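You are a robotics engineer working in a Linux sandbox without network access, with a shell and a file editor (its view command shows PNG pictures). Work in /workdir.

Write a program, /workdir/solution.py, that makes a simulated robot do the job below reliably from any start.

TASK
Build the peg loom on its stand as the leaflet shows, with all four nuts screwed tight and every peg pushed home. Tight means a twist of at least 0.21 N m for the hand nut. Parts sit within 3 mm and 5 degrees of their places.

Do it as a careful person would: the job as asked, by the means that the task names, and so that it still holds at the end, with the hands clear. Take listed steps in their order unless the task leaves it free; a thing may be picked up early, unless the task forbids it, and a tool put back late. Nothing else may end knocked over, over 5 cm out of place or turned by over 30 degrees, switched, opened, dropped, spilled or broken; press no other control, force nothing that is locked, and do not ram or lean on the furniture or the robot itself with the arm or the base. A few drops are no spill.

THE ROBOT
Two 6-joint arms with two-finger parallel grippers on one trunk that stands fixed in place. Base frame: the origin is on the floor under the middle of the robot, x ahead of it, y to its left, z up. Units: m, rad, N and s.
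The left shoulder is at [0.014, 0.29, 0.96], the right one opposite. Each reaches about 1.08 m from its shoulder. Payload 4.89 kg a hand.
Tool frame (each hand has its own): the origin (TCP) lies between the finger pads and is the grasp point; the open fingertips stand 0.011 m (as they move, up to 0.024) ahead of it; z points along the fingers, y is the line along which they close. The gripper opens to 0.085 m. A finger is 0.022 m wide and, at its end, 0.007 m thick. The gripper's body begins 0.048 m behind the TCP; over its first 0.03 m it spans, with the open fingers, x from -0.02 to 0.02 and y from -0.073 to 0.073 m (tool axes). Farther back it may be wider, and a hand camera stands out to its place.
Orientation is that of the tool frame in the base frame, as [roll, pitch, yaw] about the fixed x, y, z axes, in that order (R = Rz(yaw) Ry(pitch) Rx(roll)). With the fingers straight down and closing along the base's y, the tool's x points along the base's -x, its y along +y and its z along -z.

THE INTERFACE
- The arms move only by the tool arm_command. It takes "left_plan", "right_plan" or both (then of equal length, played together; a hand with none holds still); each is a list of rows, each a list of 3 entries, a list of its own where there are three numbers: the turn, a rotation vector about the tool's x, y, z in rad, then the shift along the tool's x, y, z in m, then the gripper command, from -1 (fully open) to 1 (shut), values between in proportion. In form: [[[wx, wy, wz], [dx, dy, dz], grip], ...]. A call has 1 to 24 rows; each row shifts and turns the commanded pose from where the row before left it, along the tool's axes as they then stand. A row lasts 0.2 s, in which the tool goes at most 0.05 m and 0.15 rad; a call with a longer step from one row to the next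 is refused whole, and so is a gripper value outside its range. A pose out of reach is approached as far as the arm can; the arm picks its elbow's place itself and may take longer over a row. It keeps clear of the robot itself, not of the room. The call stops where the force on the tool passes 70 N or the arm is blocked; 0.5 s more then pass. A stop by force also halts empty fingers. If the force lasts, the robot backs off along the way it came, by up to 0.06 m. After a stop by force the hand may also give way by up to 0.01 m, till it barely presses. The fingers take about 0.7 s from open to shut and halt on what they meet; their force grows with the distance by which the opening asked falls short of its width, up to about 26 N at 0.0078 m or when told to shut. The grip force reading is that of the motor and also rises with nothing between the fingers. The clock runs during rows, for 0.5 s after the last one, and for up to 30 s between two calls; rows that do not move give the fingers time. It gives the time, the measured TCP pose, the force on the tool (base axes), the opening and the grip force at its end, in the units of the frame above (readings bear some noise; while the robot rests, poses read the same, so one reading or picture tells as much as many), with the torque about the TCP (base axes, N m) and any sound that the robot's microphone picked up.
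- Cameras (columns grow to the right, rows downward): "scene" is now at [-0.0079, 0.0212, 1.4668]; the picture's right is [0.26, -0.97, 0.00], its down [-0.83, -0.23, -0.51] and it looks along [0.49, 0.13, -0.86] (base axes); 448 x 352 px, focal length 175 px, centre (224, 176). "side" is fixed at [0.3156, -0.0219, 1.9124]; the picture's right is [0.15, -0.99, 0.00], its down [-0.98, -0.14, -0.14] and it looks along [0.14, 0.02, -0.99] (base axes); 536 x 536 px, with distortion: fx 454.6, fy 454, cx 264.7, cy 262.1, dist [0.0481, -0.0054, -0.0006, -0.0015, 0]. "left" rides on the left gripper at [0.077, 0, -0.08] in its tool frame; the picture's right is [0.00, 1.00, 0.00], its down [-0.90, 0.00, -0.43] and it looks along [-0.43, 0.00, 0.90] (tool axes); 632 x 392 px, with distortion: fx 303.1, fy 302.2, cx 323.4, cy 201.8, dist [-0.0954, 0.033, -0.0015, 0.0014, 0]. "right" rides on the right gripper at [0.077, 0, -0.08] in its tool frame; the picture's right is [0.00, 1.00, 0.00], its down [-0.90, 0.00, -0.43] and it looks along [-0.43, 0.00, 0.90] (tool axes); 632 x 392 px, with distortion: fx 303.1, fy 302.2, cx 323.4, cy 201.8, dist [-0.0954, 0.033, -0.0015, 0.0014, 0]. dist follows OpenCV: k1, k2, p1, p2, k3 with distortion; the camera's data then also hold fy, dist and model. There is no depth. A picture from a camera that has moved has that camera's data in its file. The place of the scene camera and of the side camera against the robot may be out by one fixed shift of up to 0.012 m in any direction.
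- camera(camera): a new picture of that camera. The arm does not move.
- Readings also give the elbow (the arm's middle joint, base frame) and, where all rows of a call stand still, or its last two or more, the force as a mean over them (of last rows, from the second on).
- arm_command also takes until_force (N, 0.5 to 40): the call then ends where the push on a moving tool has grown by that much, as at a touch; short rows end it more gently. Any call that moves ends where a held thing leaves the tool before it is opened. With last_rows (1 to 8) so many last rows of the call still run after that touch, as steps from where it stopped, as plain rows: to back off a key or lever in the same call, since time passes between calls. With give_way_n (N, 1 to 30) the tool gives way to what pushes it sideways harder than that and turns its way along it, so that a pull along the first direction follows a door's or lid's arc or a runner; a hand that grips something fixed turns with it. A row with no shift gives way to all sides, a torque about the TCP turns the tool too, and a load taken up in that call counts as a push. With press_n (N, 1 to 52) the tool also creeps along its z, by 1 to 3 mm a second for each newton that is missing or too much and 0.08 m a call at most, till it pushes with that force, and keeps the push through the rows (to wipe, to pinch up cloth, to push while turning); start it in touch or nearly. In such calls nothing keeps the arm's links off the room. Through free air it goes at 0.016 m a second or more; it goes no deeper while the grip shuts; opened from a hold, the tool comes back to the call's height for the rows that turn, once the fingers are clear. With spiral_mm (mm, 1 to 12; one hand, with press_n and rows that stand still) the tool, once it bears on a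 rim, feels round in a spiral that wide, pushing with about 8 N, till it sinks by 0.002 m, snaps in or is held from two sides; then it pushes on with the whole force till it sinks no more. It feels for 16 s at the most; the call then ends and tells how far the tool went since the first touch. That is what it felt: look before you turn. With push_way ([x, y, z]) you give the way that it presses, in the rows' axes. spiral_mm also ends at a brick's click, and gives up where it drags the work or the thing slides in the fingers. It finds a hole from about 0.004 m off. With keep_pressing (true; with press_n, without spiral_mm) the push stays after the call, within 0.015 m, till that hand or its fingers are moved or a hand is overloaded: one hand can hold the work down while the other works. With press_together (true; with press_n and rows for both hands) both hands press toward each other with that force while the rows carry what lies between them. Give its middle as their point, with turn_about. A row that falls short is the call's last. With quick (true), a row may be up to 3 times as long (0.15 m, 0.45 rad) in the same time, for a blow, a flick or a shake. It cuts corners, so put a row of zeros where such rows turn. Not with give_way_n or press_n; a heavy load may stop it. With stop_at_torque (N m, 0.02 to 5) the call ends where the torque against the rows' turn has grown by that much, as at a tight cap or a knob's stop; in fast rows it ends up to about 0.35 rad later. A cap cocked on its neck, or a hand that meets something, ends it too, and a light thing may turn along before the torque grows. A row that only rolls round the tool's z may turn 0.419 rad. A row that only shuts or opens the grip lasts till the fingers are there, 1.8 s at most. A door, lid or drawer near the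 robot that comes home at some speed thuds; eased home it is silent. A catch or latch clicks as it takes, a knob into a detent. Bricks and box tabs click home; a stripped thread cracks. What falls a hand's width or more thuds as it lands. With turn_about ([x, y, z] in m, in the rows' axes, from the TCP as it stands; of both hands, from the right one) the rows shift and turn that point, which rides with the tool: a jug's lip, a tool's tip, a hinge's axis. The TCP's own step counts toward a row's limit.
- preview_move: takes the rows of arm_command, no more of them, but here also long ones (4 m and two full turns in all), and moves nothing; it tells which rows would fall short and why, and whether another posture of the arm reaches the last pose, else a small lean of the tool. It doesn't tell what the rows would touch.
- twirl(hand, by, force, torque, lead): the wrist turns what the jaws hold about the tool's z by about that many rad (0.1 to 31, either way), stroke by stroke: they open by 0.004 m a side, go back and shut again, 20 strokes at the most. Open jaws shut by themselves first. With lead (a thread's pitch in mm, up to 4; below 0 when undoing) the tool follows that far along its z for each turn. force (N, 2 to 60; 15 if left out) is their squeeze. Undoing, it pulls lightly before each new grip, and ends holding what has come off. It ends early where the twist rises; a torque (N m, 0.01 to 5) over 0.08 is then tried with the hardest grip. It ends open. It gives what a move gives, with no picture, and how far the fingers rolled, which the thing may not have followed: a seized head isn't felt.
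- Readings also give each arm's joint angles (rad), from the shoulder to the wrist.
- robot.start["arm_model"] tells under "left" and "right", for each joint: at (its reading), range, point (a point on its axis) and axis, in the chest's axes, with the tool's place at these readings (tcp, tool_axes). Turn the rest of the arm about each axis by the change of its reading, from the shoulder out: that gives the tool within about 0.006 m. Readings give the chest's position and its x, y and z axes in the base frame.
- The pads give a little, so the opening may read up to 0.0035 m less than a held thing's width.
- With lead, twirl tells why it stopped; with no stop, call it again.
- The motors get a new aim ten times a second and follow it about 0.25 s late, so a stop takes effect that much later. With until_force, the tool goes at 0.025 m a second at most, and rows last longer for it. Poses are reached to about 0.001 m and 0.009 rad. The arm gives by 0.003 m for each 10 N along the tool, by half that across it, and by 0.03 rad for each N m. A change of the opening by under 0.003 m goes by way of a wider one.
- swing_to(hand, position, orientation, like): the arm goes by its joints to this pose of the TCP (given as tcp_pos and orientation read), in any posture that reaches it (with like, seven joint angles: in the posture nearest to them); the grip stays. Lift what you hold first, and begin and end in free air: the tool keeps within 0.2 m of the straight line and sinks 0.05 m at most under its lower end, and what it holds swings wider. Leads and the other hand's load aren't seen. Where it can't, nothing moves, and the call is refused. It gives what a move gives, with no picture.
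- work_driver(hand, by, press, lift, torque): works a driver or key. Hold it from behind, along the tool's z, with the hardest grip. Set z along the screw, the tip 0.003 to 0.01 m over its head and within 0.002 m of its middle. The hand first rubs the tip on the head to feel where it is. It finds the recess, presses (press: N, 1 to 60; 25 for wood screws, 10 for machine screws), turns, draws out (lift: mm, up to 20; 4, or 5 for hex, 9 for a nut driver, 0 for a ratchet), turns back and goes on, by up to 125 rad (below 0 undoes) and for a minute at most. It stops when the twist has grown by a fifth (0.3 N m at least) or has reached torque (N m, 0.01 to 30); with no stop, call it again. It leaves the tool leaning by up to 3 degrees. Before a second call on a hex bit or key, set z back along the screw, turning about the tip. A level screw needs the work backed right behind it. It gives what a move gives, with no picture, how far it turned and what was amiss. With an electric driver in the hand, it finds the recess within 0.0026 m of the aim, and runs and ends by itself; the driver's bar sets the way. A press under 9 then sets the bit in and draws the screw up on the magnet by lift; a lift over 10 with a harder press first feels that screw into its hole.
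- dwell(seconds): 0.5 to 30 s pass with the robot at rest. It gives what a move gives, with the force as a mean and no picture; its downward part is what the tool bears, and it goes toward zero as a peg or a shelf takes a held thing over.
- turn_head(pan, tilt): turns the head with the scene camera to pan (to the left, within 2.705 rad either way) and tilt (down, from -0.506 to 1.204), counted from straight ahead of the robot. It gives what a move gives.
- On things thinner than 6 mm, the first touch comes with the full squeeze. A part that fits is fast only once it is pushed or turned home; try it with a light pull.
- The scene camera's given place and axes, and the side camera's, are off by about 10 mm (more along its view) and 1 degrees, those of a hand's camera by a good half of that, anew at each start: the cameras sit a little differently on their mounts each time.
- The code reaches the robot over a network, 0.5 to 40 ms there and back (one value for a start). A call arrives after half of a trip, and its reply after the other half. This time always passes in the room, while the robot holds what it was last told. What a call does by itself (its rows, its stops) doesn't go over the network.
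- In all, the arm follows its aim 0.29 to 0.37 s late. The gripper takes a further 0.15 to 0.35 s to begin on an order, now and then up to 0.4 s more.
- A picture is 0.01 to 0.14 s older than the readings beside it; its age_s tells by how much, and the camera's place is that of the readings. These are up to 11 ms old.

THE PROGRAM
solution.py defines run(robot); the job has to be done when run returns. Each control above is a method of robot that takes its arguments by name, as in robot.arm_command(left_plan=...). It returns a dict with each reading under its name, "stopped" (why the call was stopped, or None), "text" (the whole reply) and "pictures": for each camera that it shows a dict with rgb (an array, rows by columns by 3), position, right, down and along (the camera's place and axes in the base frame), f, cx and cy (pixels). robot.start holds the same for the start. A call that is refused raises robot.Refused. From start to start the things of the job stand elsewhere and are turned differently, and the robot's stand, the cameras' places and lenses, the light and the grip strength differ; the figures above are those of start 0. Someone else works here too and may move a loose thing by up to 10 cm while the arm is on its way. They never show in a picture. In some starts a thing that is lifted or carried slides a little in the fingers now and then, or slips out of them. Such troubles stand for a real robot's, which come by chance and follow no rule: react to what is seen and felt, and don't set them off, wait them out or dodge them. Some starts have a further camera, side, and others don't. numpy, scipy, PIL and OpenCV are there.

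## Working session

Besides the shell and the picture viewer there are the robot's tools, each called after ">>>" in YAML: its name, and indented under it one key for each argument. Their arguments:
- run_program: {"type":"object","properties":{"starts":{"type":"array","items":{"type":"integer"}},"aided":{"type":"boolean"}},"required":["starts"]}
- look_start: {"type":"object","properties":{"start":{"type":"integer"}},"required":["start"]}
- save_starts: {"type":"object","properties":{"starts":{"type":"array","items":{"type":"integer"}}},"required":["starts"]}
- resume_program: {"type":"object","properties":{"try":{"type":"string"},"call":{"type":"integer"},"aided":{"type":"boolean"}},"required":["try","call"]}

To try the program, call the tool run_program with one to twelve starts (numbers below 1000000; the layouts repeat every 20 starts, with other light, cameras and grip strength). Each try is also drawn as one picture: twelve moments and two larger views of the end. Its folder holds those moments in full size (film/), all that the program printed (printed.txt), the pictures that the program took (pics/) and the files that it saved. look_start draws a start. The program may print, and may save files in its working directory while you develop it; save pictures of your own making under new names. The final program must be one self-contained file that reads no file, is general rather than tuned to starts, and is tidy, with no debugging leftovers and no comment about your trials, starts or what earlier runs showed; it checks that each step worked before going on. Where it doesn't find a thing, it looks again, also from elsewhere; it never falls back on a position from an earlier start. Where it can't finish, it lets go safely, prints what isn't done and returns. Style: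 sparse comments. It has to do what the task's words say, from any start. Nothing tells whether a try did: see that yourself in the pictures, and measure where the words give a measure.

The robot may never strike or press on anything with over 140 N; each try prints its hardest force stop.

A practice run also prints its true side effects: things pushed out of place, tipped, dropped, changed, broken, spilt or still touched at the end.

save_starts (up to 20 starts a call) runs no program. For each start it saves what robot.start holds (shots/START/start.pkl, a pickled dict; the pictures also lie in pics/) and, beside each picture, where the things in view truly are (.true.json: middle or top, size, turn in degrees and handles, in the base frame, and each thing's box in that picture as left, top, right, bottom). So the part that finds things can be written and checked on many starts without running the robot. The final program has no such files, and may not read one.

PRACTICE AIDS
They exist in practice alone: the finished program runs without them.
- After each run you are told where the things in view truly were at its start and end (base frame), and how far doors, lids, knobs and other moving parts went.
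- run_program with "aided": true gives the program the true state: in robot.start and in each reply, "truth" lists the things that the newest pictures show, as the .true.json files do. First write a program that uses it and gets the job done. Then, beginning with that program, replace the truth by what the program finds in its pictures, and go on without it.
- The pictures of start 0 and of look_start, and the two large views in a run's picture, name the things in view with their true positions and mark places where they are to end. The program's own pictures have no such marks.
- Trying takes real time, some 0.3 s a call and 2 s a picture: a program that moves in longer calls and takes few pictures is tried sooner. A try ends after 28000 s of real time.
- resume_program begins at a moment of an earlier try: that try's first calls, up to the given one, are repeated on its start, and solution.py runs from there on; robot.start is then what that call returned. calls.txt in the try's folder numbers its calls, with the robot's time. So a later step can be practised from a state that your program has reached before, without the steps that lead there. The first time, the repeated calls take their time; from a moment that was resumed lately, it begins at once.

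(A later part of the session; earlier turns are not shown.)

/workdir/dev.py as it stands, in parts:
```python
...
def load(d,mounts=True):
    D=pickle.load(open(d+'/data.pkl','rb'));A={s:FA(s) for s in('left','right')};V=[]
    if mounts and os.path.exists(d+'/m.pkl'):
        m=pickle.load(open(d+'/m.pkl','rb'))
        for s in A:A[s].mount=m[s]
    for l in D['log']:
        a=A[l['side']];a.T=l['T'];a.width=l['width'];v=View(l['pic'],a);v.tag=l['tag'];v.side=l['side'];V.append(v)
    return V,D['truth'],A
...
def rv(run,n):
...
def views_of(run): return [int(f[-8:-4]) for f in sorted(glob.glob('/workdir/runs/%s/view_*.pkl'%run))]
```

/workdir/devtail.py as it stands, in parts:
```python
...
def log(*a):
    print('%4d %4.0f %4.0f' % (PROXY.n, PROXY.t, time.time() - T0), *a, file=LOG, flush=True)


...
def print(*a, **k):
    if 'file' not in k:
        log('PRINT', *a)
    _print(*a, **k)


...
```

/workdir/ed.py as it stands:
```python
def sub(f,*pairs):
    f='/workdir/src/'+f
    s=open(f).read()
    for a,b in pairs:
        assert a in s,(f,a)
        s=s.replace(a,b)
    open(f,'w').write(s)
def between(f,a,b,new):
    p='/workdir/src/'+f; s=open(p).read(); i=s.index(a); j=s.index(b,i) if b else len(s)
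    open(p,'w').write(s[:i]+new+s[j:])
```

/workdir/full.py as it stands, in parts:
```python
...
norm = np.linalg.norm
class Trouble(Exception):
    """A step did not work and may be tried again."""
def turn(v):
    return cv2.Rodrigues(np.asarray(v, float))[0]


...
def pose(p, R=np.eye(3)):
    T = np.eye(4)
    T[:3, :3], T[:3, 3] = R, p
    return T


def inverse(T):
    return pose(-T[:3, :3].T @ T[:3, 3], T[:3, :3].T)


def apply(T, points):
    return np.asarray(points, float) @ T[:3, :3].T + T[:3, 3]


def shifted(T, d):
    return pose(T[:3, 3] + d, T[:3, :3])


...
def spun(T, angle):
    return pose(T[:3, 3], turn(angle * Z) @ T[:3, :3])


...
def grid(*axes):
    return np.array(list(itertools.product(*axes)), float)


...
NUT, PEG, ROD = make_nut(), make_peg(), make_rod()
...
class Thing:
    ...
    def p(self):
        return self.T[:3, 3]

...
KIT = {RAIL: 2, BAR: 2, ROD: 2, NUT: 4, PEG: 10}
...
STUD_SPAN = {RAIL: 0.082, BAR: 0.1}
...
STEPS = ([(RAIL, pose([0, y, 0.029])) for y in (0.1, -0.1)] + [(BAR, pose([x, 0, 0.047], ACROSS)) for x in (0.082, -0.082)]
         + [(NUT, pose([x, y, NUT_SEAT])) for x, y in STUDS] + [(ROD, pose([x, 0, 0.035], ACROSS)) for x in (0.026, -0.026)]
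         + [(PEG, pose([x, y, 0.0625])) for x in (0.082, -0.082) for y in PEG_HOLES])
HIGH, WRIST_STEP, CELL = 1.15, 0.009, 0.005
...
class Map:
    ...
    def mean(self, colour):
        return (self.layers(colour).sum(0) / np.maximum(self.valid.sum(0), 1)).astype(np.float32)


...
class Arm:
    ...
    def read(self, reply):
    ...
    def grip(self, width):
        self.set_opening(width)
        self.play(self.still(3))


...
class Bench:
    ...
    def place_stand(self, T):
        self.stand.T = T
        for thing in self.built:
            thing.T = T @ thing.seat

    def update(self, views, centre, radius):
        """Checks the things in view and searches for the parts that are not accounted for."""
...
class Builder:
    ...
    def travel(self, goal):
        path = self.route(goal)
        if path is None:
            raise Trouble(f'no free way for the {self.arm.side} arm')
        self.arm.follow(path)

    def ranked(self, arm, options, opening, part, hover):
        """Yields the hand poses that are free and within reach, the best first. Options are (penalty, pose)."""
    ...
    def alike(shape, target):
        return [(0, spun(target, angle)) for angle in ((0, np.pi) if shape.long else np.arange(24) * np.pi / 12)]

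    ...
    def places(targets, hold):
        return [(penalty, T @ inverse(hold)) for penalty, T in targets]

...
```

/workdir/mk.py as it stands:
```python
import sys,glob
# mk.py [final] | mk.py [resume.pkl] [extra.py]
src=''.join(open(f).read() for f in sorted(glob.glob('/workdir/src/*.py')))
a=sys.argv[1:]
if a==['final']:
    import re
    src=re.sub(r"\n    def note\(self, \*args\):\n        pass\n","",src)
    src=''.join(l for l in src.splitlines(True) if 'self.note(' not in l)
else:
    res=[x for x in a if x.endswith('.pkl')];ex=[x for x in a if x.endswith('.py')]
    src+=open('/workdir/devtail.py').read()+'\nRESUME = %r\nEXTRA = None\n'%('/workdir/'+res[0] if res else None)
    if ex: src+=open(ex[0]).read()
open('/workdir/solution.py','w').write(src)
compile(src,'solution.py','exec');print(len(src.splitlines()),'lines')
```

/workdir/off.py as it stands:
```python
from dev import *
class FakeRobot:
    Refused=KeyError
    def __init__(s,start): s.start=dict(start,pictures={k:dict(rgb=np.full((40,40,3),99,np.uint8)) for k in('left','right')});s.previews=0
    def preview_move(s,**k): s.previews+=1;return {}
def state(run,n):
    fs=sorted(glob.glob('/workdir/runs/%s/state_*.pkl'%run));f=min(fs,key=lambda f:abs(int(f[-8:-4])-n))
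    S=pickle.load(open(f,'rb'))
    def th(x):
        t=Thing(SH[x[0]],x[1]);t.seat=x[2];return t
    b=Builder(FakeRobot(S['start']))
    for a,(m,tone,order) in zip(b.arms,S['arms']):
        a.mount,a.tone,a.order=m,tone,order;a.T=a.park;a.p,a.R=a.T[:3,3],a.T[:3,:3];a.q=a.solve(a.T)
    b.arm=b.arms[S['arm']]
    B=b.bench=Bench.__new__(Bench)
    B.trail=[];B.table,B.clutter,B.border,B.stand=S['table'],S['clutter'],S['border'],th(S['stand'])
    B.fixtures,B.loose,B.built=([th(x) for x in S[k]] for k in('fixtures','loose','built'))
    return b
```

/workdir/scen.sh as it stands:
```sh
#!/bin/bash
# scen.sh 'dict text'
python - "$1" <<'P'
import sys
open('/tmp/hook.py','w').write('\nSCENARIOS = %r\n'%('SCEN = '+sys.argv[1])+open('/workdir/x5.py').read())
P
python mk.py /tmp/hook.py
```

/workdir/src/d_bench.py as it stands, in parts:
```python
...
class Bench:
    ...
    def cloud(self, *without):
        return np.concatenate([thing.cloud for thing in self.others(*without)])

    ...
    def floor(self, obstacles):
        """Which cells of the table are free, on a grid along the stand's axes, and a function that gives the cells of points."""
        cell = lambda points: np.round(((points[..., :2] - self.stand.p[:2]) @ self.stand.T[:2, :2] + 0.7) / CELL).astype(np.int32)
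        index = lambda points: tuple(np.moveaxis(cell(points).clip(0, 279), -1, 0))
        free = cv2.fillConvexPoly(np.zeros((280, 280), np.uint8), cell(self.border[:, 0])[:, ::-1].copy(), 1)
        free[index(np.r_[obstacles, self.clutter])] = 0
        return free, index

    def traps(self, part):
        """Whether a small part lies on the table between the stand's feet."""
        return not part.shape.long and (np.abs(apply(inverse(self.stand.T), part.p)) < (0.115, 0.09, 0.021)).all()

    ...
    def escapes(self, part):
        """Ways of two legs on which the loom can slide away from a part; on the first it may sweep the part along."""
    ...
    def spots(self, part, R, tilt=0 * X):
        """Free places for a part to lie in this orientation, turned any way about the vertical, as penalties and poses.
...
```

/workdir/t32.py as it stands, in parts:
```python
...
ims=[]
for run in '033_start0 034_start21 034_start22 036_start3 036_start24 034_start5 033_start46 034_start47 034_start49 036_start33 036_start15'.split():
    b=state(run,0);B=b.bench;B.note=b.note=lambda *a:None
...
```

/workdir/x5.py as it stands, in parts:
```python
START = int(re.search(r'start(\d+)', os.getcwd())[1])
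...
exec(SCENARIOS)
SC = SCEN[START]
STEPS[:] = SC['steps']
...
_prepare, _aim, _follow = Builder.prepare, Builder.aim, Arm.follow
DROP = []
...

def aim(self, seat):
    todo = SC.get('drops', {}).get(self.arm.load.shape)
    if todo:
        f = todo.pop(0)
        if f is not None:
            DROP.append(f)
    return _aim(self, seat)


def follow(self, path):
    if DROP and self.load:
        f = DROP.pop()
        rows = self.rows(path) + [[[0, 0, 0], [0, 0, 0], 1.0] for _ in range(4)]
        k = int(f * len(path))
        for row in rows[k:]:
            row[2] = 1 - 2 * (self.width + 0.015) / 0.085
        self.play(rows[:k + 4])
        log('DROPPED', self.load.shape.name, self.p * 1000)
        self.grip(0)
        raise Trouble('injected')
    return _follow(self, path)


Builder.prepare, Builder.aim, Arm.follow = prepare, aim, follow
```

View /workdir/v/a.png

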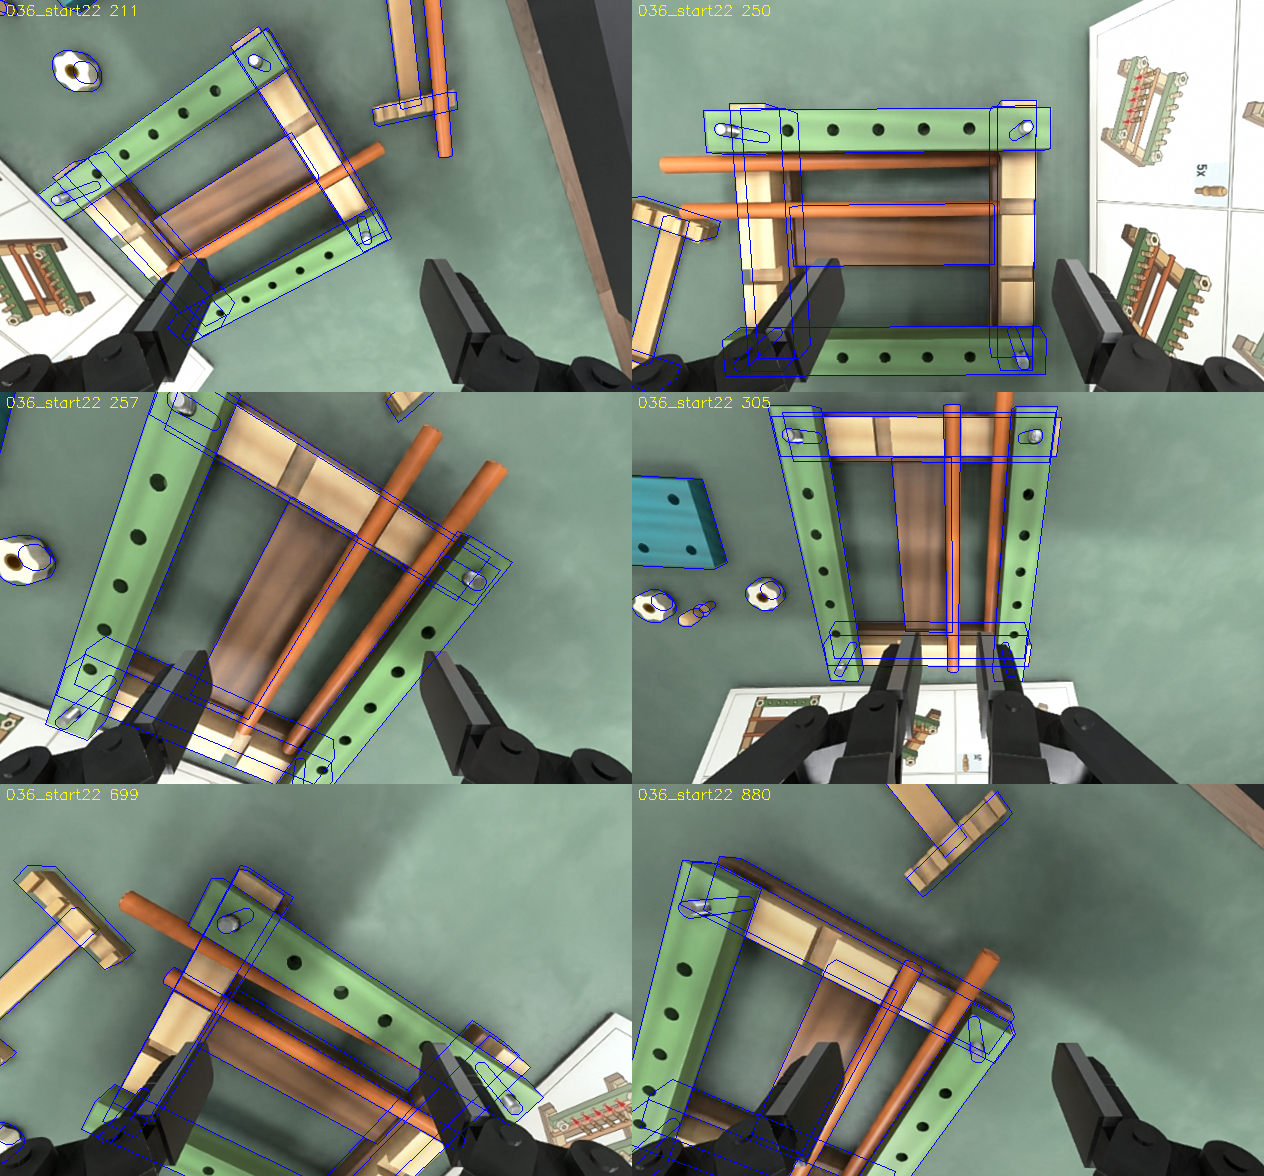

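```bash
cd /workdir; cat > e9.py <<'E'
from ed import *
between('d_bench.py',"    def escapes(self","    def spots(self",'''    def escapes(self, part):
        """Ways of two legs on which the loom can slide away from a part; on the first it may sweep the part along."""
        x, y, _ = apply(inverse(self.stand.T), part.p)
        out = self.stand.T[:3, :3] @ (np.sign(x) * X if abs(y) < 0.1 else np.sign(y) * Y)
        free, index = self.floor(self.cloud(self.stand, *self.built, *filter(self.traps, self.loose)))
        free = cv2.erode(free, np.ones((int(0.21 / CELL) + 1, int(0.24 / CELL) + 1)))
        room = (cv2.distanceTransform(free, cv2.DIST_L2, 3) - cv2.distanceTransform(1 - free, cv2.DIST_L2, 3)) * CELL
        legs, share = grid(*[np.arange(-0.42, 0.43, 0.012)] * 2, (0.04, 0.06, 0.08, 0.1, 0.12)), np.linspace(0, 1, 40)[:, None, None]
        first, second = legs * (1, 1, 0), -legs[:, 2:] * out
        clear = room[index(self.stand.p + np.r_[share * first, first + share[::3] * second])]
        left_at = np.maximum((part.p - self.stand.p) @ out, 0.03 + first @ out) + legs[:, 2] - (0 if self.traps(part) else 0.03 + first @ out)
        costs = norm(first, axis=1) + 30 * np.maximum(0.02 - clear, 0).mean(0) + 10 * np.maximum(0.15 - left_at, 0)
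        order = np.argsort(costs)
        order = order[((clear.min(0) >= min(clear[0, 0], 0.005)) & (left_at > 0.115))[order]]
        return [(self.stand.p + first[i], self.stand.p + first[i] + second[i]) for i in order[:600:12]]

''')
E
python e9.py; sed -i 's/034_start21/036_start21/' t32.py; python t32.py
```

```text
033_start0 [(10, ('left', array([0.04, 0.31])), '1.5s'), (3, ('left', array([-0.02,  0.32])), '1.3s')]
036_start21 [(50, ('left', array([0.06, 0.01])), '1.3s'), (43, ('left', array([0.  , 0.01])), '1.4s')]
034_start22 [(50, ('left', array([0., 0.])), '1.3s'), (49, ('left', array([0., 0.])), '1.3s')]
036_start3 [(25, ('left', array([0.02, 0.06])), '1.3s'), (24, ('left', array([-0.05,  0.05])), '1.4s')]
036_start24 [(35, ('left', array([0.01, 0.06])), '1.4s'), (27, ('left', array([0., 0.])), '1.4s')]
034_start5 [(19, ('left', array([ 0.01, -0.01])), '1.3s'), (20, ('left', array([-0.04,  0.  ])), '1.2s')]
033_start46 [(41, ('left', array([0.02, 0.  ])), '0.9s'), (47, ('left', array([-0.05,  0.  ])), '1.0s')]
034_start47 [(50, ('left', array([0.06, 0.05])), '1.0s'), (43, ('left', array([0.  , 0.04])), '1.3s')]
034_start49 [(50, ('left', array([0.07, 0.06])), '1.4s'), (50, ('left', array([0.  , 0.06])), '1.3s')]
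036_start33 [(18, ('left', array([0.  , 0.29])), '1.4s'), (5, ('left', array([-0.05,  0.32])), '1.1s')]
036_start15 [(22, ('left', array([0.14, 0.14])), '1.4s'), (3, ('left', array([0.17, 0.22])), '1.2s')]
```

View /workdir/v/a.png

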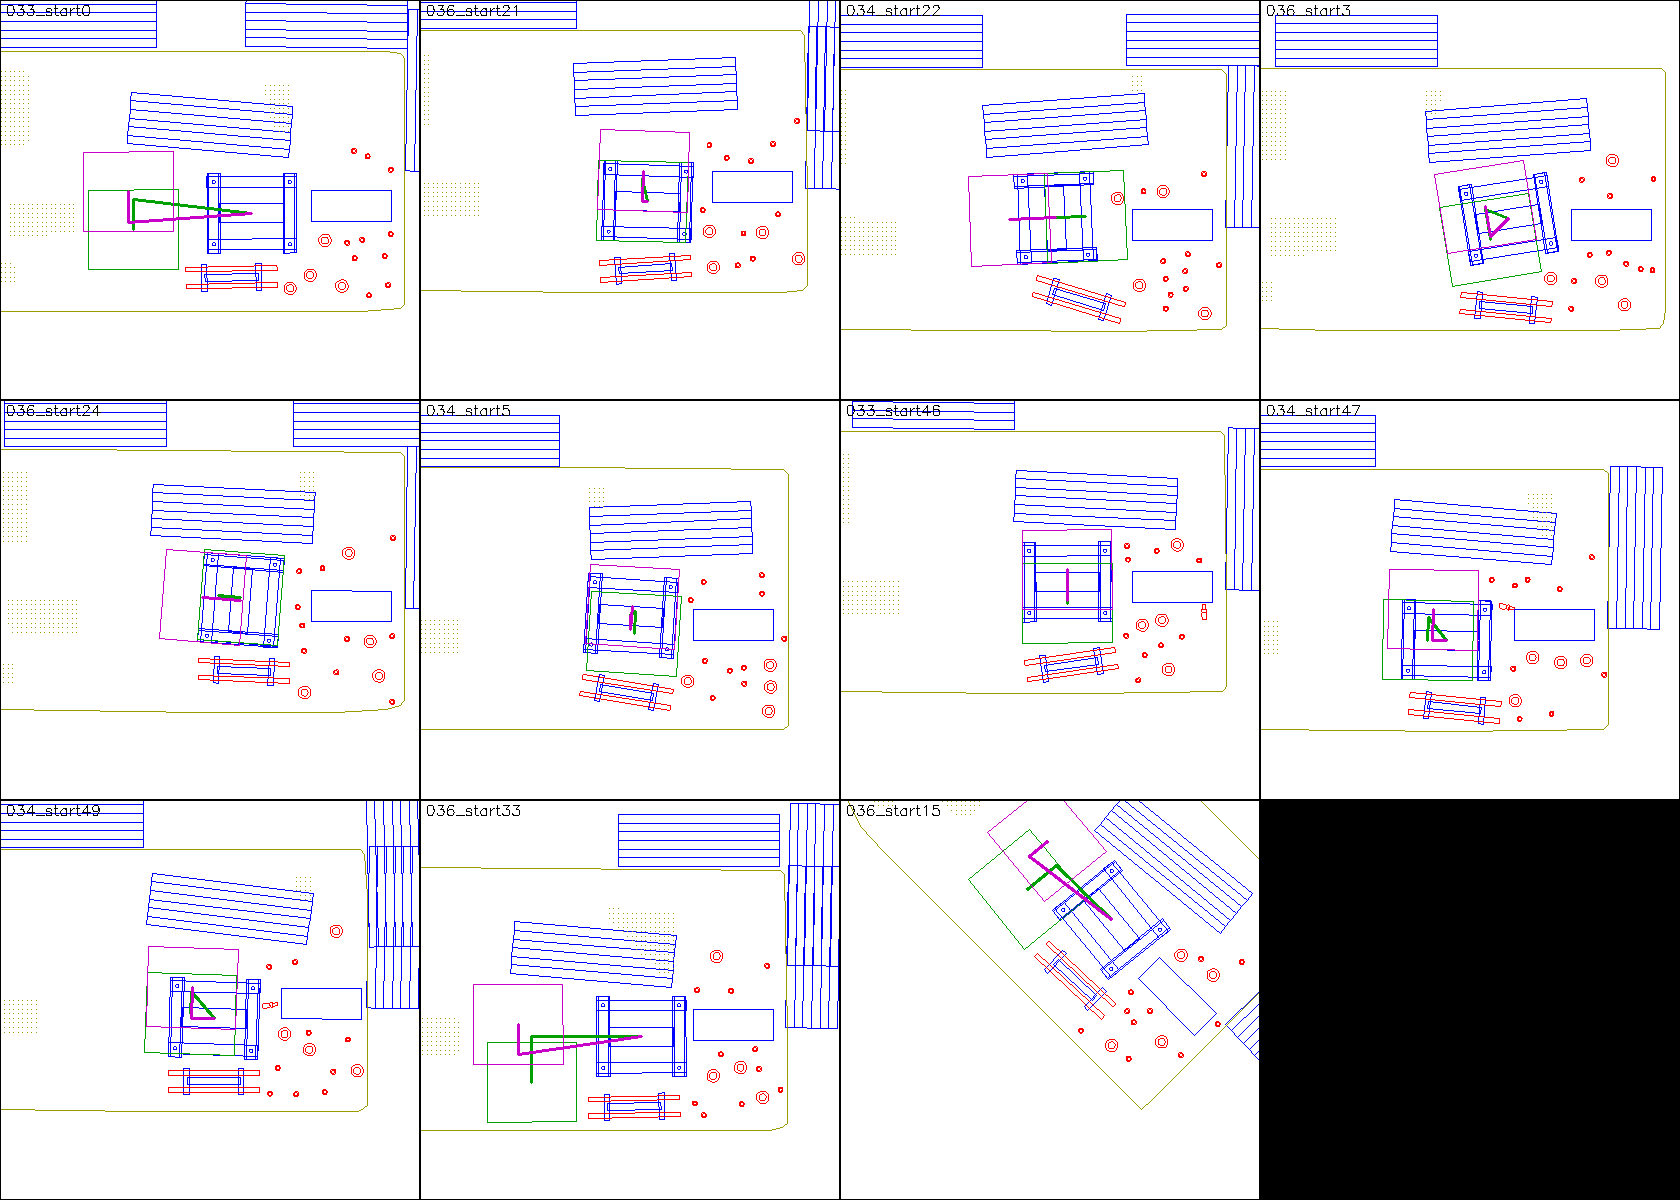

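```bash
cd /workdir; cat > t33.py <<'E'
from off import *
def V(run,a,b): return [rv(run,n)[0] for n in views_of(run) if a<n<=b]
for n,a,c in ((195,204,214),(703,860,872)):
    b=state('036_start22',n);B=b.bench;B.note=lambda *a:None
    B.loose=[t for t in B.loose if t.shape is not ROD or t.p[0]<0.3]
    W=V('036_start22',a,c)[:3];print(len(W));B.update(W,np.array([0.448,0.23,0.74]),0.28)
    print([t.p for t in B.loose if t.shape is ROD])
rng=np.random.default_rng(0)
for run,n,a,c in (('036_start22',195,204,214),('036_start49',228,219,228),('036_start46',241,221,229),('036_start33',77,67,77),('036_start24',999,0,0)):
    b=state(run,n);B=b.bench;B.note=lambda *a:None;W=V(run,a,c)[:3]
    if not W: continue
    T0=B.stand.T;out=[]
    for k in range(6):
        d=turn(k*1.1*Z)@X*rng.uniform(0.03,0.1);B.place_stand(spun(shifted(T0,d),rng.normal()*0.15));t=time.time()
        L=B.loose;B.loose=[];k0=dict(KIT);KIT.clear();B.update(W,B.stand.p,0.28);B.loose=L;KIT.update(k0)
        out.append('%.1f(%.0fs)'%(1000*norm(B.stand.p-T0[:3,3]),time.time()-t))
    print(run,len(B.built),out)
E
python t33.py
```

```text
3
[array([0.2433, 0.1508, 0.7585])]
3
[]
036_start22 4 ['0.3(5s)', '0.3(6s)', '0.3(6s)', '0.3(7s)', '0.3(6s)', '0.2(6s)']
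036_start49 6 ['0.0(3s)', '0.0(6s)', '0.0(6s)', '0.0(6s)', '0.0(6s)', '0.0(5s)']
036_start46 6 ['0.1(8s)', '0.1(5s)', '0.1(4s)', '0.1(5s)', '0.1(7s)', '0.1(5s)']
036_start33 0 ['0.0(2s)', '0.0(2s)', '0.0(2s)', '0.0(2s)', '0.0(2s)', '0.0(2s)']
```

```bash
cd /workdir; python - <<'E'
s=open('x5.py').read()
a=s.index("def aim(self, seat):");b=s.index("def follow(")
s=s[:a]+'''def aim(self, seat):
    arm, shape = self.arm, self.arm.load.shape
    todo = SC.get('drops', {}).get(shape)
    f = todo.pop(0) if todo else None
    if isinstance(f, tuple):
        p = apply(self.bench.stand.T, [f[0], f[1], f[2] if len(f) > 2 else 0.1])
        goal = next(self.ranked(arm, self.places(self.alike(shape, pose(p, self.bench.stand.T[:3, :3] @ seat[:3, :3] @ turn((f[3] if len(f) > 3 else 0) * Z))), arm.hold), arm.width + 0.012, arm.load, 0.02))
        self.travel(goal)
        log('DROPPED', shape.name, arm.p * 1000)
        arm.grip(arm.width + 0.015)
        raise Trouble('injected')
    if f is not None:
        DROP.append(f)
    goal = _aim(self, seat)
    todo = SC.get('skew', {}).get(shape)
    f = todo.pop(0) if todo else None
    if f:
        pivot = apply(goal @ arm.hold, f[0] * STUD_SPAN[shape] * X)
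        goal = pose(pivot, turn(f[1] * Z)) @ pose(-pivot) @ goal
        log('SKEW', f, 'axis', (goal @ arm.hold)[:3, 0])
    return goal


if SC.get('noswivel'):
    Builder.swivel = lambda *a: None


'''+s[b:]
s=s.replace("SC = SCEN[START]","SC = SCEN.get(START, dict(steps=STEPS[:], limit=5400))")
open('x5.py','w').write(s)
E
./scen.sh '{
60: dict(steps=R_+B_+P_[:1]+P_[5:6], skew={RAIL:[(1,0.02),(-1,-0.025)], BAR:[(1,-0.016),(-1,0.02)]}, drops={PEG:[(0.05,0.0),None,(-0.05,0.03)]}, limit=4200),
64: dict(steps=R_+B_+D_+P_[:2], drops={PEG:[(0.05,0.03),None,(-0.05,-0.03),None]}, limit=4200),
69: dict(steps=R_+B_+N_[:1]+D_[:1], drops={NUT:[(-0.047,0.0),(0.047,0.03)], ROD:[(0.055,0.03,0.08)]}, limit=4200),
73: dict(steps=R_+B_+D_[:1], flip=[RAIL], drops={BAR:[(0.03,0.02,0.11,0.2)], ROD:[(0.0,0.0,0.09,0.4)]}, limit=4200),
61: dict(steps=R_+B_, noswivel=1, skew={RAIL:[(1,0.022)], BAR:[(-1,0.018)]}, limit=4200),
65: dict(steps=R_+B_+D_+P_[:3], drops={PEG:[(0.05,0.0),(0.05,0.1,0.075),(0.125,0.0),(0.0,0.02)]}, limit=4200),
}'
```

```text
2084 lines
```

>>> run_program:
  starts: [60,64,69,73,61,65,74,78,71]
  aided: true

```text
start 60: the program ran to its end; ended at 1419 s after 793 calls; force stops 0; side effects: loom bar0 is still touched; picture: runs/037_start60/film.png
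truly, at the start (base frame, m): loom stand middle [0.492, 0.11, 0.773], turned -90.0 degrees; notched rail middle [0.504, 0.284, 0.749], turned 168.0 degrees; peg bar middle [0.445, 0.354, 0.749], turned -2.0 degrees; lease rod middle [0.301, 0.163, 0.758], turned -89.0 degrees; warp peg middle [0.302, -0.248, 0.76], turned -75.0 degrees; warp peg middle [0.655, -0.159, 0.76], turned -60.0 degrees; warp peg middle [0.378, -0.24, 0.76], turned -24.0 degrees; warp peg middle [0.275, -0.198, 0.76], turned -45.0 degrees; warp peg middle [0.421, -0.181, 0.76], turned 166.0 degrees; notched rail middle [0.507, 0.426, 0.749], turned 2.0 degrees; peg bar middle [0.453, 0.495, 0.749], turned 10.0 degrees; lease rod middle [0.345, 0.163, 0.758], turned -89.0 degrees; warp peg middle [0.641, -0.195, 0.76], turned 171.0 degrees; warp peg middle [0.605, -0.256, 0.76], turned -65.0 degrees; warp peg middle [0.436, -0.255, 0.76], turned -75.0 degrees; warp peg middle [0.373, -0.16, 0.76], turned 7.0 degrees
truly, at the end (base frame, m): loom stand middle [0.495, 0.418, 0.773], turned -91.0 degrees; notched rail middle [0.498, 0.517, 0.769], turned 178.0 degrees; peg bar middle [0.361, 0.601, 1.13], turned 0.0 degrees; lease rod middle [0.301, 0.163, 0.758], turned -89.0 degrees; warp peg middle [0.302, -0.248, 0.76], turned -75.0 degrees; warp peg middle [0.724, 0.534, 0.746], turned 30.0 degrees; warp peg middle [0.378, -0.24, 0.76], turned -24.0 degrees; warp peg middle [0.275, -0.198, 0.76], turned -45.0 degrees; warp peg middle [0.421, -0.181, 0.76], turned 166.0 degrees; notched rail middle [0.493, 0.318, 0.769], turned -1.0 degrees; peg bar middle [0.414, 0.419, 0.787], turned -91.0 degrees; lease rod middle [0.345, 0.163, 0.758], turned -89.0 degrees; warp peg middle [0.641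, -0.195, 0.76], turned 171.0 degrees; warp peg middle [0.605, -0.256, 0.76], turned -65.0 degrees; warp peg middle [0.436, -0.255, 0.76], turned -75.0 degrees; warp peg middle [0.347, 0.626, 0.746], turned 87.0 degrees
trying again: injected
trying again: the loom does not slide
trying again: the loom does not slide
trying again: the loom does not slide
trying again: injected
trying again: the loom does not slide
trying again: the loom does not slide
trying again: the loom does not slide
trying again: the loom does not slide
trying again: the loom does not slide
trying again: the loom does not slide
trying again: the loom does not slide
trying again: the loom does not slide
trying again: the loom does not slide
stopped: gave up on a peg
while withdrawing: the loom does not slide
not done: 1 x peg not in place, 4 x nut not tight

start 64: the program ran to its end; ended at 880 s after 411 calls; force stops 0; side effects: none; picture: runs/037_start64/film.png
truly, at the start (base frame, m): loom stand middle [0.525, 0.14, 0.773], turned -4.0 degrees; notched rail middle [0.44, 0.282, 0.749], turned 0.0 degrees; peg bar middle [0.479, 0.33, 0.749], turned -3.0 degrees; lease rod middle [0.318, 0.132, 0.758], turned -92.0 degrees; warp peg middle [0.258, -0.261, 0.76], turned 132.0 degrees; warp peg middle [0.424, -0.14, 0.76], turned 72.0 degrees; warp peg middle [0.61, -0.075, 0.76], turned 19.0 degrees; warp peg middle [0.459, -0.022, 0.76], turned -72.0 degrees; warp peg middle [0.431, -0.259, 0.76], turned 118.0 degrees; notched rail middle [0.509, 0.514, 0.749], turned 6.0 degrees; peg bar middle [0.437, 0.414, 0.749], turned 11.0 degrees; lease rod middle [0.362, 0.131, 0.758], turned -92.0 degrees; warp peg middle [0.508, -0.01, 0.76], turned 177.0 degrees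; warp peg middle [0.393, -0.027, 0.76], turned -89.0 degrees; warp peg middle [0.336, -0.112, 0.76], turned -130.0 degrees; warp peg middle [0.602, -0.014, 0.76], turned 108.0 degrees
truly, at the end (base frame, m): loom stand middle [0.523, 0.145, 0.773], turned -5.0 degrees; notched rail middle [0.424, 0.153, 0.769], turned -95.0 degrees; peg bar middle [0.529, 0.226, 0.787], turned -5.0 degrees; lease rod middle [0.52, 0.119, 0.775], turned -5.0 degrees; warp peg middle [0.258, -0.261, 0.76], turned 132.0 degrees; warp peg middle [0.424, -0.14, 0.76], turned 72.0 degrees; warp peg middle [0.61, -0.075, 0.76], turned 19.0 degrees; warp peg middle [0.33, 0.316, 0.746], turned 23.0 degrees; warp peg middle [0.431, -0.259, 0.76], turned 118.0 degrees; notched rail middle [0.622, 0.137, 0.769], turned -95.0 degrees; peg bar middle [0.516, 0.064, 0.787], turned -4.0 degrees; lease rod middle [0.525, 0.17, 0.775], turned -5.0 degrees; warp peg middle [0.591, 0.221, 0.802], turned -154.0 degrees; warp peg middle [0.56, 0.224, 0.802], turned 12.0 degrees; warp peg middle [0.336, -0.112, 0.76], turned -130.0 degrees; warp peg middle [0.517, 0.387, 0.746], turned -176.0 degrees
trying again: injected
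trying again: injected
not done: 4 x nut not tight

start 69: the program ran to its end; ended at 1376 s after 685 calls; force stops 0; side effects: none; picture: runs/037_start69/film.png
truly, at the start (base frame, m): loom stand middle [0.478, 0.209, 0.773], turned -92.0 degrees; notched rail middle [0.388, 0.39, 0.749], turned -174.0 degrees; peg bar middle [0.433, 0.448, 0.749], turned -1.0 degrees; lease rod middle [0.29, 0.21, 0.758], turned -90.0 degrees; warp peg middle [0.613, 0.064, 0.76], turned -170.0 degrees; warp peg middle [0.422, -0.142, 0.76], turned 171.0 degrees; warp peg middle [0.278, -0.006, 0.76], turned -40.0 degrees; warp peg middle [0.28, 0.062, 0.76], turned 97.0 degrees; warp peg middle [0.347, 0.042, 0.76], turned 126.0 degrees; notched rail middle [0.44, 0.5, 0.749], turned 0.0 degrees; peg bar middle [0.376, 0.574, 0.749], turned 167.0 degrees; lease rod middle [0.334, 0.21, 0.758], turned -90.0 degrees; warp peg middle [0.338, -0.104, 0.76], turned -47.0 degrees; warp peg middle [0.626, -0.004, 0.76], turned -39.0 degrees; warp peg middle [0.284, -0.081, 0.76], turned 160.0 degrees; warp peg middle [0.44, -0.039, 0.76], turned -111.0 degrees
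truly, at the end (base frame, m): loom stand middle [0.48, 0.214, 0.773], turned -92.0 degrees; notched rail middle [0.483, 0.314, 0.769], turned 177.0 degrees; peg bar middle [0.561, 0.21, 0.787], turned -92.0 degrees; lease rod middle [0.505, 0.214, 0.775], turned -92.0 degrees; warp peg middle [0.613, 0.064, 0.76], turned -170.0 degrees; warp peg middle [0.422, -0.142, 0.76], turned 171.0 degrees; warp peg middle [0.278, -0.006, 0.76], turned -40.0 degrees; warp peg middle [0.28, 0.062, 0.76], turned 97.0 degrees; warp peg middle [0.347, 0.042, 0.76], turned 126.0 degrees; notched rail middle [0.475, 0.115, 0.769], turned -2.0 degrees; peg bar middle [0.398, 0.218, 0.787], turned 87.0 degrees; lease rod middle [0.478, 0.44, 0.746], turned 177.0 degrees; warp peg middle [0.338, -0.104, 0.76], turned -47.0 degrees; warp peg middle [0.626, -0.004, 0.76], turned -39.0 degrees; warp peg middle [0.284, -0.081, 0.76], turned 160.0 degrees; warp peg middle [0.44, -0.039, 0.76], turned -111.0 degrees
trying again: the rail has slipped out
trying again: injected
trying again: the loom does not slide
trying again: injected
trying again: the loom does not slide
trying again: injected
not done: 3 x nut not tight

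start 73: the program ran to its end; ended at 852 s after 616 calls; force stops 0; side effects: none; picture: runs/037_start73/film.png
truly, at the start (base frame, m): loom stand middle [0.43, 0.19, 0.773], turned -90.0 degrees; notched rail middle [0.311, 0.367, 0.749], turned 178.0 degrees; peg bar middle [0.345, 0.435, 0.749], turned -4.0 degrees; lease rod middle [0.223, 0.208, 0.758], turned -89.0 degrees; warp peg middle [0.55, -0.047, 0.76], turned -126.0 degrees; warp peg middle [0.222, 0.025, 0.76], turned -94.0 degrees; warp peg middle [0.289, -0.177, 0.76], turned -81.0 degrees; warp peg middle [0.396, -0.11, 0.76], turned -74.0 degrees; warp peg middle [0.254, 0.049, 0.76], turned 157.0 degrees; notched rail middle [0.418, 0.503, 0.749], turned -2.0 degrees; peg bar middle [0.344, 0.577, 0.749], turned -11.0 degrees; lease rod middle [0.267, 0.209, 0.758], turned -89.0 degrees; warp peg middle [0.344, -0.12, 0.76], turned -103.0 degrees; warp peg middle [0.552, 0.043, 0.76], turned -137.0 degrees; warp peg middle [0.251, -0.075, 0.76], turned -35.0 degrees; warp peg middle [0.382, -0.02, 0.76], turned -129.0 degrees
truly, at the end (base frame, m): loom stand middle [0.43, 0.19, 0.773], turned -90.0 degrees; notched rail middle [0.43, 0.09, 0.769], turned 0.0 degrees; peg bar middle [0.512, 0.191, 0.787], turned -90.0 degrees; lease rod middle [0.456, 0.19, 0.775], turned -90.0 degrees; warp peg middle [0.55, -0.047, 0.76], turned -126.0 degrees; warp peg middle [0.222, 0.025, 0.76], turned -94.0 degrees; warp peg middle [0.289, -0.177, 0.76], turned -81.0 degrees; warp peg middle [0.396, -0.11, 0.76], turned -74.0 degrees; warp peg middle [0.254, 0.049, 0.76], turned 157.0 degrees; notched rail middle [0.43, 0.29, 0.769], turned 0.0 degrees; peg bar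 middle [0.348, 0.19, 0.787], turned -90.0 degrees; lease rod middle [0.38, 0.44, 0.746], turned -7.0 degrees; warp peg middle [0.344, -0.12, 0.76], turned -103.0 degrees; warp peg middle [0.552, 0.043, 0.76], turned -137.0 degrees; warp peg middle [0.251, -0.075, 0.76], turned -35.0 degrees; warp peg middle [0.382, -0.02, 0.76], turned -129.0 degrees
trying again: injected
trying again: injected
not done: 4 x nut not tight

start 61: the program ran to its end; ended at 784 s after 394 calls; force stops 0; side effects: none; picture: runs/037_start61/film.png
truly, at the start (base frame, m): loom stand middle [0.522, 0.174, 0.773], turned -92.0 degrees; notched rail middle [0.465, 0.337, 0.749], turned 1.0 degrees; peg bar middle [0.669, 0.423, 0.749], turned -166.0 degrees; lease rod middle [0.323, 0.178, 0.758], turned -86.0 degrees; warp peg middle [0.488, -0.17, 0.76], turned -115.0 degrees; warp peg middle [0.5, 0.028, 0.76], turned 51.0 degrees; warp peg middle [0.354, -0.064, 0.76], turned 116.0 degrees; warp peg middle [0.673, -0.157, 0.76], turned 173.0 degrees; warp peg middle [0.637, -0.035, 0.76], turned -173.0 degrees; notched rail middle [0.512, 0.557, 0.749], turned 180.0 degrees; peg bar middle [0.608, 0.499, 0.749], turned -1.0 degrees; lease rod middle [0.367, 0.18, 0.758], turned -86.0 degrees; warp peg middle [0.67, 0.01, 0.76], turned 157.0 degrees; warp peg middle [0.371, -0.104, 0.76], turned -116.0 degrees; warp peg middle [0.628, -0.099, 0.76], turned -111.0 degrees; warp peg middle [0.733, -0.22, 0.76], turned 146.0 degrees
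truly, at the end (base frame, m): loom stand middle [0.583, 0.241, 0.773], turned -93.0 degrees; notched rail middle [0.797, 0.574, 0.749], turned -31.0 degrees; peg bar middle [0.669, 0.423, 0.749], turned -166.0 degrees; lease rod middle [0.323, 0.178, 0.758], turned -86.0 degrees; warp peg middle [0.488, -0.17, 0.76], turned -115.0 degrees; warp peg middle [0.5, 0.028, 0.76], turned 51.0 degrees; warp peg middle [0.354, -0.064, 0.76], turned 116.0 degrees; warp peg middle [0.673, -0.157, 0.76], turned 173.0 degrees; warp peg middle [0.637, -0.035, 0.76], turned -173.0 degrees; notched rail middle [0.37, 0.475, 0.749], turned -92.0 degrees; peg bar middle [0.608, 0.499, 0.749], turned -1.0 degrees; lease rod middle [0.367, 0.18, 0.758], turned -86.0 degrees; warp peg middle [0.67, 0.01, 0.76], turned 157.0 degrees; warp peg middle [0.371, -0.104, 0.76], turned -116.0 degrees; warp peg middle [0.628, -0.099, 0.76], turned -111.0 degrees; warp peg middle [0.733, -0.22, 0.76], turned 146.0 degrees
trying again: the rail is canted on a stud
trying again: the stand is not where it was
trying again: the stand is not where it was
trying again: the stand is not where it was
trying again: the stand is not where it was
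trying again: the stand is not where it was
trying again: the stand is not where it was
trying again: the stand is not where it was
trying again: the stand is not where it was
trying again: the stand is not where it was
trying again: the stand is not where it was
stopped: gave up on a rail
not done: 2 x rail not in place, 2 x bar not in place, 4 x nut not tight

start 65: the program ran to its end; ended at 1204 s after 639 calls; force stops 0; side effects: none; picture: runs/037_start65/film.png
truly, at the start (base frame, m): loom stand middle [0.485, 0.217, 0.773], turned -94.0 degrees; notched rail middle [0.39, 0.382, 0.749], turned 0.0 degrees; peg bar middle [0.394, 0.439, 0.749], turned -7.0 degrees; lease rod middle [0.261, 0.233, 0.758], turned -99.0 degrees; warp peg middle [0.268, 0.003, 0.76], turned 81.0 degrees; warp peg middle [0.306, -0.081, 0.76], turned -73.0 degrees; warp peg middle [0.348, -0.08, 0.76], turned -148.0 degrees; warp peg middle [0.591, -0.127, 0.76], turned 24.0 degrees; warp peg middle [0.366, 0.023, 0.76], turned 44.0 degrees; notched rail middle [0.337, 0.516, 0.749], turned 7.0 degrees; peg bar middle [0.495, 0.601, 0.749], turned -10.0 degrees; lease rod middle [0.304, 0.226, 0.758], turned -99.0 degrees; warp peg middle [0.573, 0.026, 0.76], turned -56.0 degrees; warp peg middle [0.424, -0.186, 0.76], turned -21.0 degrees; warp peg middle [0.34, -0.043, 0.76], turned -148.0 degrees; warp peg middle [0.542, -0.127, 0.76], turned -58.0 degrees
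truly, at the end (base frame, m): loom stand middle [0.487, 0.22, 0.773], turned -94.0 degrees; notched rail middle [0.493, 0.321, 0.769], turned -4.0 degrees; peg bar middle [0.569, 0.214, 0.787], turned -94.0 degrees; lease rod middle [0.46, 0.222, 0.775], turned -94.0 degrees; warp peg middle [0.268, 0.003, 0.76], turned 81.0 degrees; warp peg middle [0.306, -0.081, 0.76], turned -73.0 degrees; warp peg middle [0.348, -0.08, 0.76], turned -148.0 degrees; warp peg middle [0.567, 0.183, 0.802], turned 48.0 degrees; warp peg middle [0.487, 0.242, 0.776], turned -32.0 degrees; notched rail middle [0.479, 0.121, 0.769], turned -4.0 degrees; peg bar middle [0.405, 0.227, 0.787], turned -94.0 degrees; lease rod middle [0.512, 0.219, 0.775], turned -94.0 degrees; warp peg middle [0.545, 0.317, 0.797], turned -34.0 degrees; warp peg middle [0.424, -0.186, 0.76], turned -21.0 degrees; warp peg middle [0.569, 0.214, 0.802], turned -116.0 degrees; warp peg middle [0.565, 0.152, 0.802], turned -46.0 degrees
trying again: injected
trying again: the loom does not slide
trying again: the loom does not slide
trying again: the loom does not slide
trying again: injected
trying again: injected
trying again: injected
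not done: 4 x nut not tight

start 74: the program ran to its end; ended at 1607 s after 874 calls; force stops 0; side effects: none; picture: runs/037_start74/film.png
truly, at the start (base frame, m): loom stand middle [0.447, 0.213, 0.773], turned -91.0 degrees; notched rail middle [0.396, 0.372, 0.749], turned -3.0 degrees; peg bar middle [0.469, 0.456, 0.749], turned -15.0 degrees; lease rod middle [0.222, 0.175, 0.758], turned -91.0 degrees; warp peg middle [0.58, 0.101, 0.76], turned 22.0 degrees; warp peg middle [0.38, 0.056, 0.76], turned -58.0 degrees; warp peg middle [0.618, -0.071, 0.76], turned 152.0 degrees; warp peg middle [0.38, -0.043, 0.76], turned 172.0 degrees; warp peg middle [0.245, 0.026, 0.76], turned 71.0 degrees; notched rail middle [0.424, 0.553, 0.749], turned 2.0 degrees; peg bar middle [0.448, 0.615, 0.749], turned 6.0 degrees; lease rod middle [0.266, 0.175, 0.758], turned -91.0 degrees; warp peg middle [0.323, -0.055, 0.76], turned 153.0 degrees; warp peg middle [0.488, -0.18, 0.746], turned 161.0 degrees; warp peg middle [0.36, 0.008, 0.76], turned 73.0 degrees; warp peg middle [0.283, -0.108, 0.76], turned 69.0 degrees
truly, at the end (base frame, m): loom stand middle [0.446, 0.213, 0.773], turned -92.0 degrees; notched rail middle [0.449, 0.313, 0.769], turned -2.0 degrees; peg bar middle [0.528, 0.211, 0.787], turned -92.0 degrees; lease rod middle [0.42, 0.213, 0.775], turned -92.0 degrees; warp peg middle [0.525, 0.149, 0.802], turned -12.0 degrees; warp peg middle [0.527, 0.18, 0.802], turned -45.0 degrees; warp peg middle [0.53, 0.272, 0.802], turned 166.0 degrees; warp peg middle [0.528, 0.242, 0.802], turned -151.0 degrees; warp peg middle [0.362, 0.153, 0.802], turned 92.0 degrees; notched rail middle [0.442, 0.113, 0.769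], turned -2.0 degrees; peg bar middle [0.364, 0.215, 0.787], turned -92.0 degrees; lease rod middle [0.472, 0.212, 0.775], turned -92.0 degrees; warp peg middle [0.363, 0.184, 0.802], turned -176.0 degrees; warp peg middle [0.366, 0.277, 0.802], turned -86.0 degrees; warp peg middle [0.528, 0.211, 0.802], turned 101.0 degrees; warp peg middle [0.364, 0.216, 0.802], turned 99.0 degrees
trying again: the bar has slipped out
trying again: the nut was not caught squarely
the loom is built

start 78: the program ran to its end; ended at 1696 s after 871 calls; force stops 0; side effects: none; picture: runs/037_start78/film.png
truly, at the start (base frame, m): loom stand middle [0.483, 0.223, 0.773], turned -87.0 degrees; notched rail middle [0.44, 0.382, 0.749], turned 0.0 degrees; peg bar middle [0.425, 0.432, 0.749], turned -179.0 degrees; lease rod middle [0.272, 0.217, 0.758], turned -94.0 degrees; warp peg middle [0.364, -0.063, 0.76], turned 56.0 degrees; warp peg middle [0.263, -0.055, 0.76], turned 152.0 degrees; warp peg middle [0.513, -0.175, 0.76], turned -122.0 degrees; warp peg middle [0.617, 0.086, 0.76], turned 20.0 degrees; warp peg middle [0.552, -0.035, 0.746], turned 102.0 degrees; notched rail middle [0.456, 0.518, 0.749], turned 3.0 degrees; peg bar middle [0.528, 0.601, 0.749], turned -9.0 degrees; lease rod middle [0.316, 0.214, 0.758], turned -94.0 degrees; warp peg middle [0.329, -0.114, 0.76], turned 94.0 degrees; warp peg middle [0.397, -0.063, 0.76], turned 92.0 degrees; warp peg middle [0.696, 0.056, 0.76], turned 121.0 degrees; warp peg middle [0.391, -0.126, 0.76], turned 77.0 degrees
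truly, at the end (base frame, m): loom stand middle [0.483, 0.224, 0.773], turned -88.0 degrees; notched rail middle [0.478, 0.325, 0.769], turned 2.0 degrees; peg bar middle [0.565, 0.229, 0.787], turned 92.0 degrees; lease rod middle [0.456, 0.223, 0.775], turned -88.0 degrees; warp peg middle [0.562, 0.291, 0.802], turned 106.0 degrees; warp peg middle [0.404, 0.159, 0.802], turned -137.0 degrees; warp peg middle [0.399, 0.253, 0.802], turned -88.0 degrees; warp peg middle [0.568, 0.166, 0.802], turned 19.0 degrees; warp peg middle [0.398, 0.284, 0.802], turned 68.0 degrees; notched rail middle [0.486, 0.125, 0.769], turned 2.0 degrees; peg bar middle [0.401, 0.222, 0.787], turned -87.0 degrees; lease rod middle [0.508, 0.226, 0.775], turned 92.0 degrees; warp peg middle [0.402, 0.191, 0.802], turned 124.0 degrees; warp peg middle [0.563, 0.26, 0.802], turned 124.0 degrees; warp peg middle [0.566, 0.198, 0.802], turned 136.0 degrees; warp peg middle [0.401, 0.221, 0.802], turned 108.0 degrees
trying again: the rod does not go in
the loom is built

start 71: the program ran to its end; ended at 1791 s after 807 calls; force stops 0; side effects: none; picture: runs/037_start71/film.png
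truly, at the start (base frame, m): loom stand middle [0.565, 0.244, 0.773], turned -88.0 degrees; notched rail middle [0.471, 0.434, 0.749], turned 2.0 degrees; peg bar middle [0.458, 0.485, 0.749], turned 0.0 degrees; lease rod middle [0.323, 0.255, 0.758], turned -91.0 degrees; warp peg middle [0.496, -0.112, 0.76], turned -161.0 degrees; warp peg middle [0.335, 0.103, 0.76], turned -94.0 degrees; warp peg middle [0.641, 0.057, 0.76], turned 173.0 degrees; warp peg middle [0.496, 0.089, 0.76], turned -8.0 degrees; warp peg middle [0.484, 0.058, 0.76], turned -176.0 degrees; notched rail middle [0.543, 0.544, 0.749], turned 1.0 degrees; peg bar middle [0.562, 0.639, 0.749], turned -22.0 degrees; lease rod middle [0.367, 0.254, 0.758], turned -91.0 degrees; warp peg middle [0.672, -0.119, 0.76], turned -12.0 degrees; warp peg middle [0.48, -0.068, 0.76], turned -108.0 degrees; warp peg middle [0.371, 0.066, 0.76], turned 71.0 degrees; warp peg middle [0.716, 0.002, 0.76], turned 168.0 degrees
truly, at the end (base frame, m): loom stand middle [0.565, 0.25, 0.773], turned -85.0 degrees; notched rail middle [0.556, 0.35, 0.769], turned 5.0 degrees; peg bar middle [0.458, 0.485, 0.749], turned 0.0 degrees; lease rod middle [0.323, 0.255, 0.758], turned -91.0 degrees; warp peg middle [0.496, -0.112, 0.76], turned -161.0 degrees; warp peg middle [0.335, 0.103, 0.76], turned -94.0 degrees; warp peg middle [0.641, 0.057, 0.76], turned 173.0 degrees; warp peg middle [0.496, 0.089, 0.76], turned -8.0 degrees; warp peg middle [0.484, 0.058, 0.76], turned -176.0 degrees; notched rail middle [0.556, 0.35, 0.787], turned 5.0 degrees; peg bar middle [0.562, 0.639, 0.749], turned -22.0 degrees; lease rod middle [0.367, 0.254, 0.758], turned -91.0 degrees; warp peg middle [0.672, -0.119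, 0.76], turned -12.0 degrees; warp peg middle [0.48, -0.068, 0.76], turned -108.0 degrees; warp peg middle [0.371, 0.066, 0.76], turned 71.0 degrees; warp peg middle [0.716, 0.002, 0.76], turned 168.0 degrees
trying again: the rail has slipped out
trying again: the rail is canted on a stud
trying again: the rail is canted on a stud
trying again: the rail is canted on a stud
trying again: the rail has slipped out
trying again: the rail is canted on a stud
trying again: the rail is canted on a stud
trying again: the rail has slipped out
trying again: the rail is canted on a stud
trying again: the fingers can not get at the rail
trying again: the fingers can not get at the rail
stopped: gave up on a rail
not done: 2 x rail not in place, 2 x bar not in place, 2 x rod not in place, 4 x nut not in place, 10 x peg not in place, 4 x nut not tight
```

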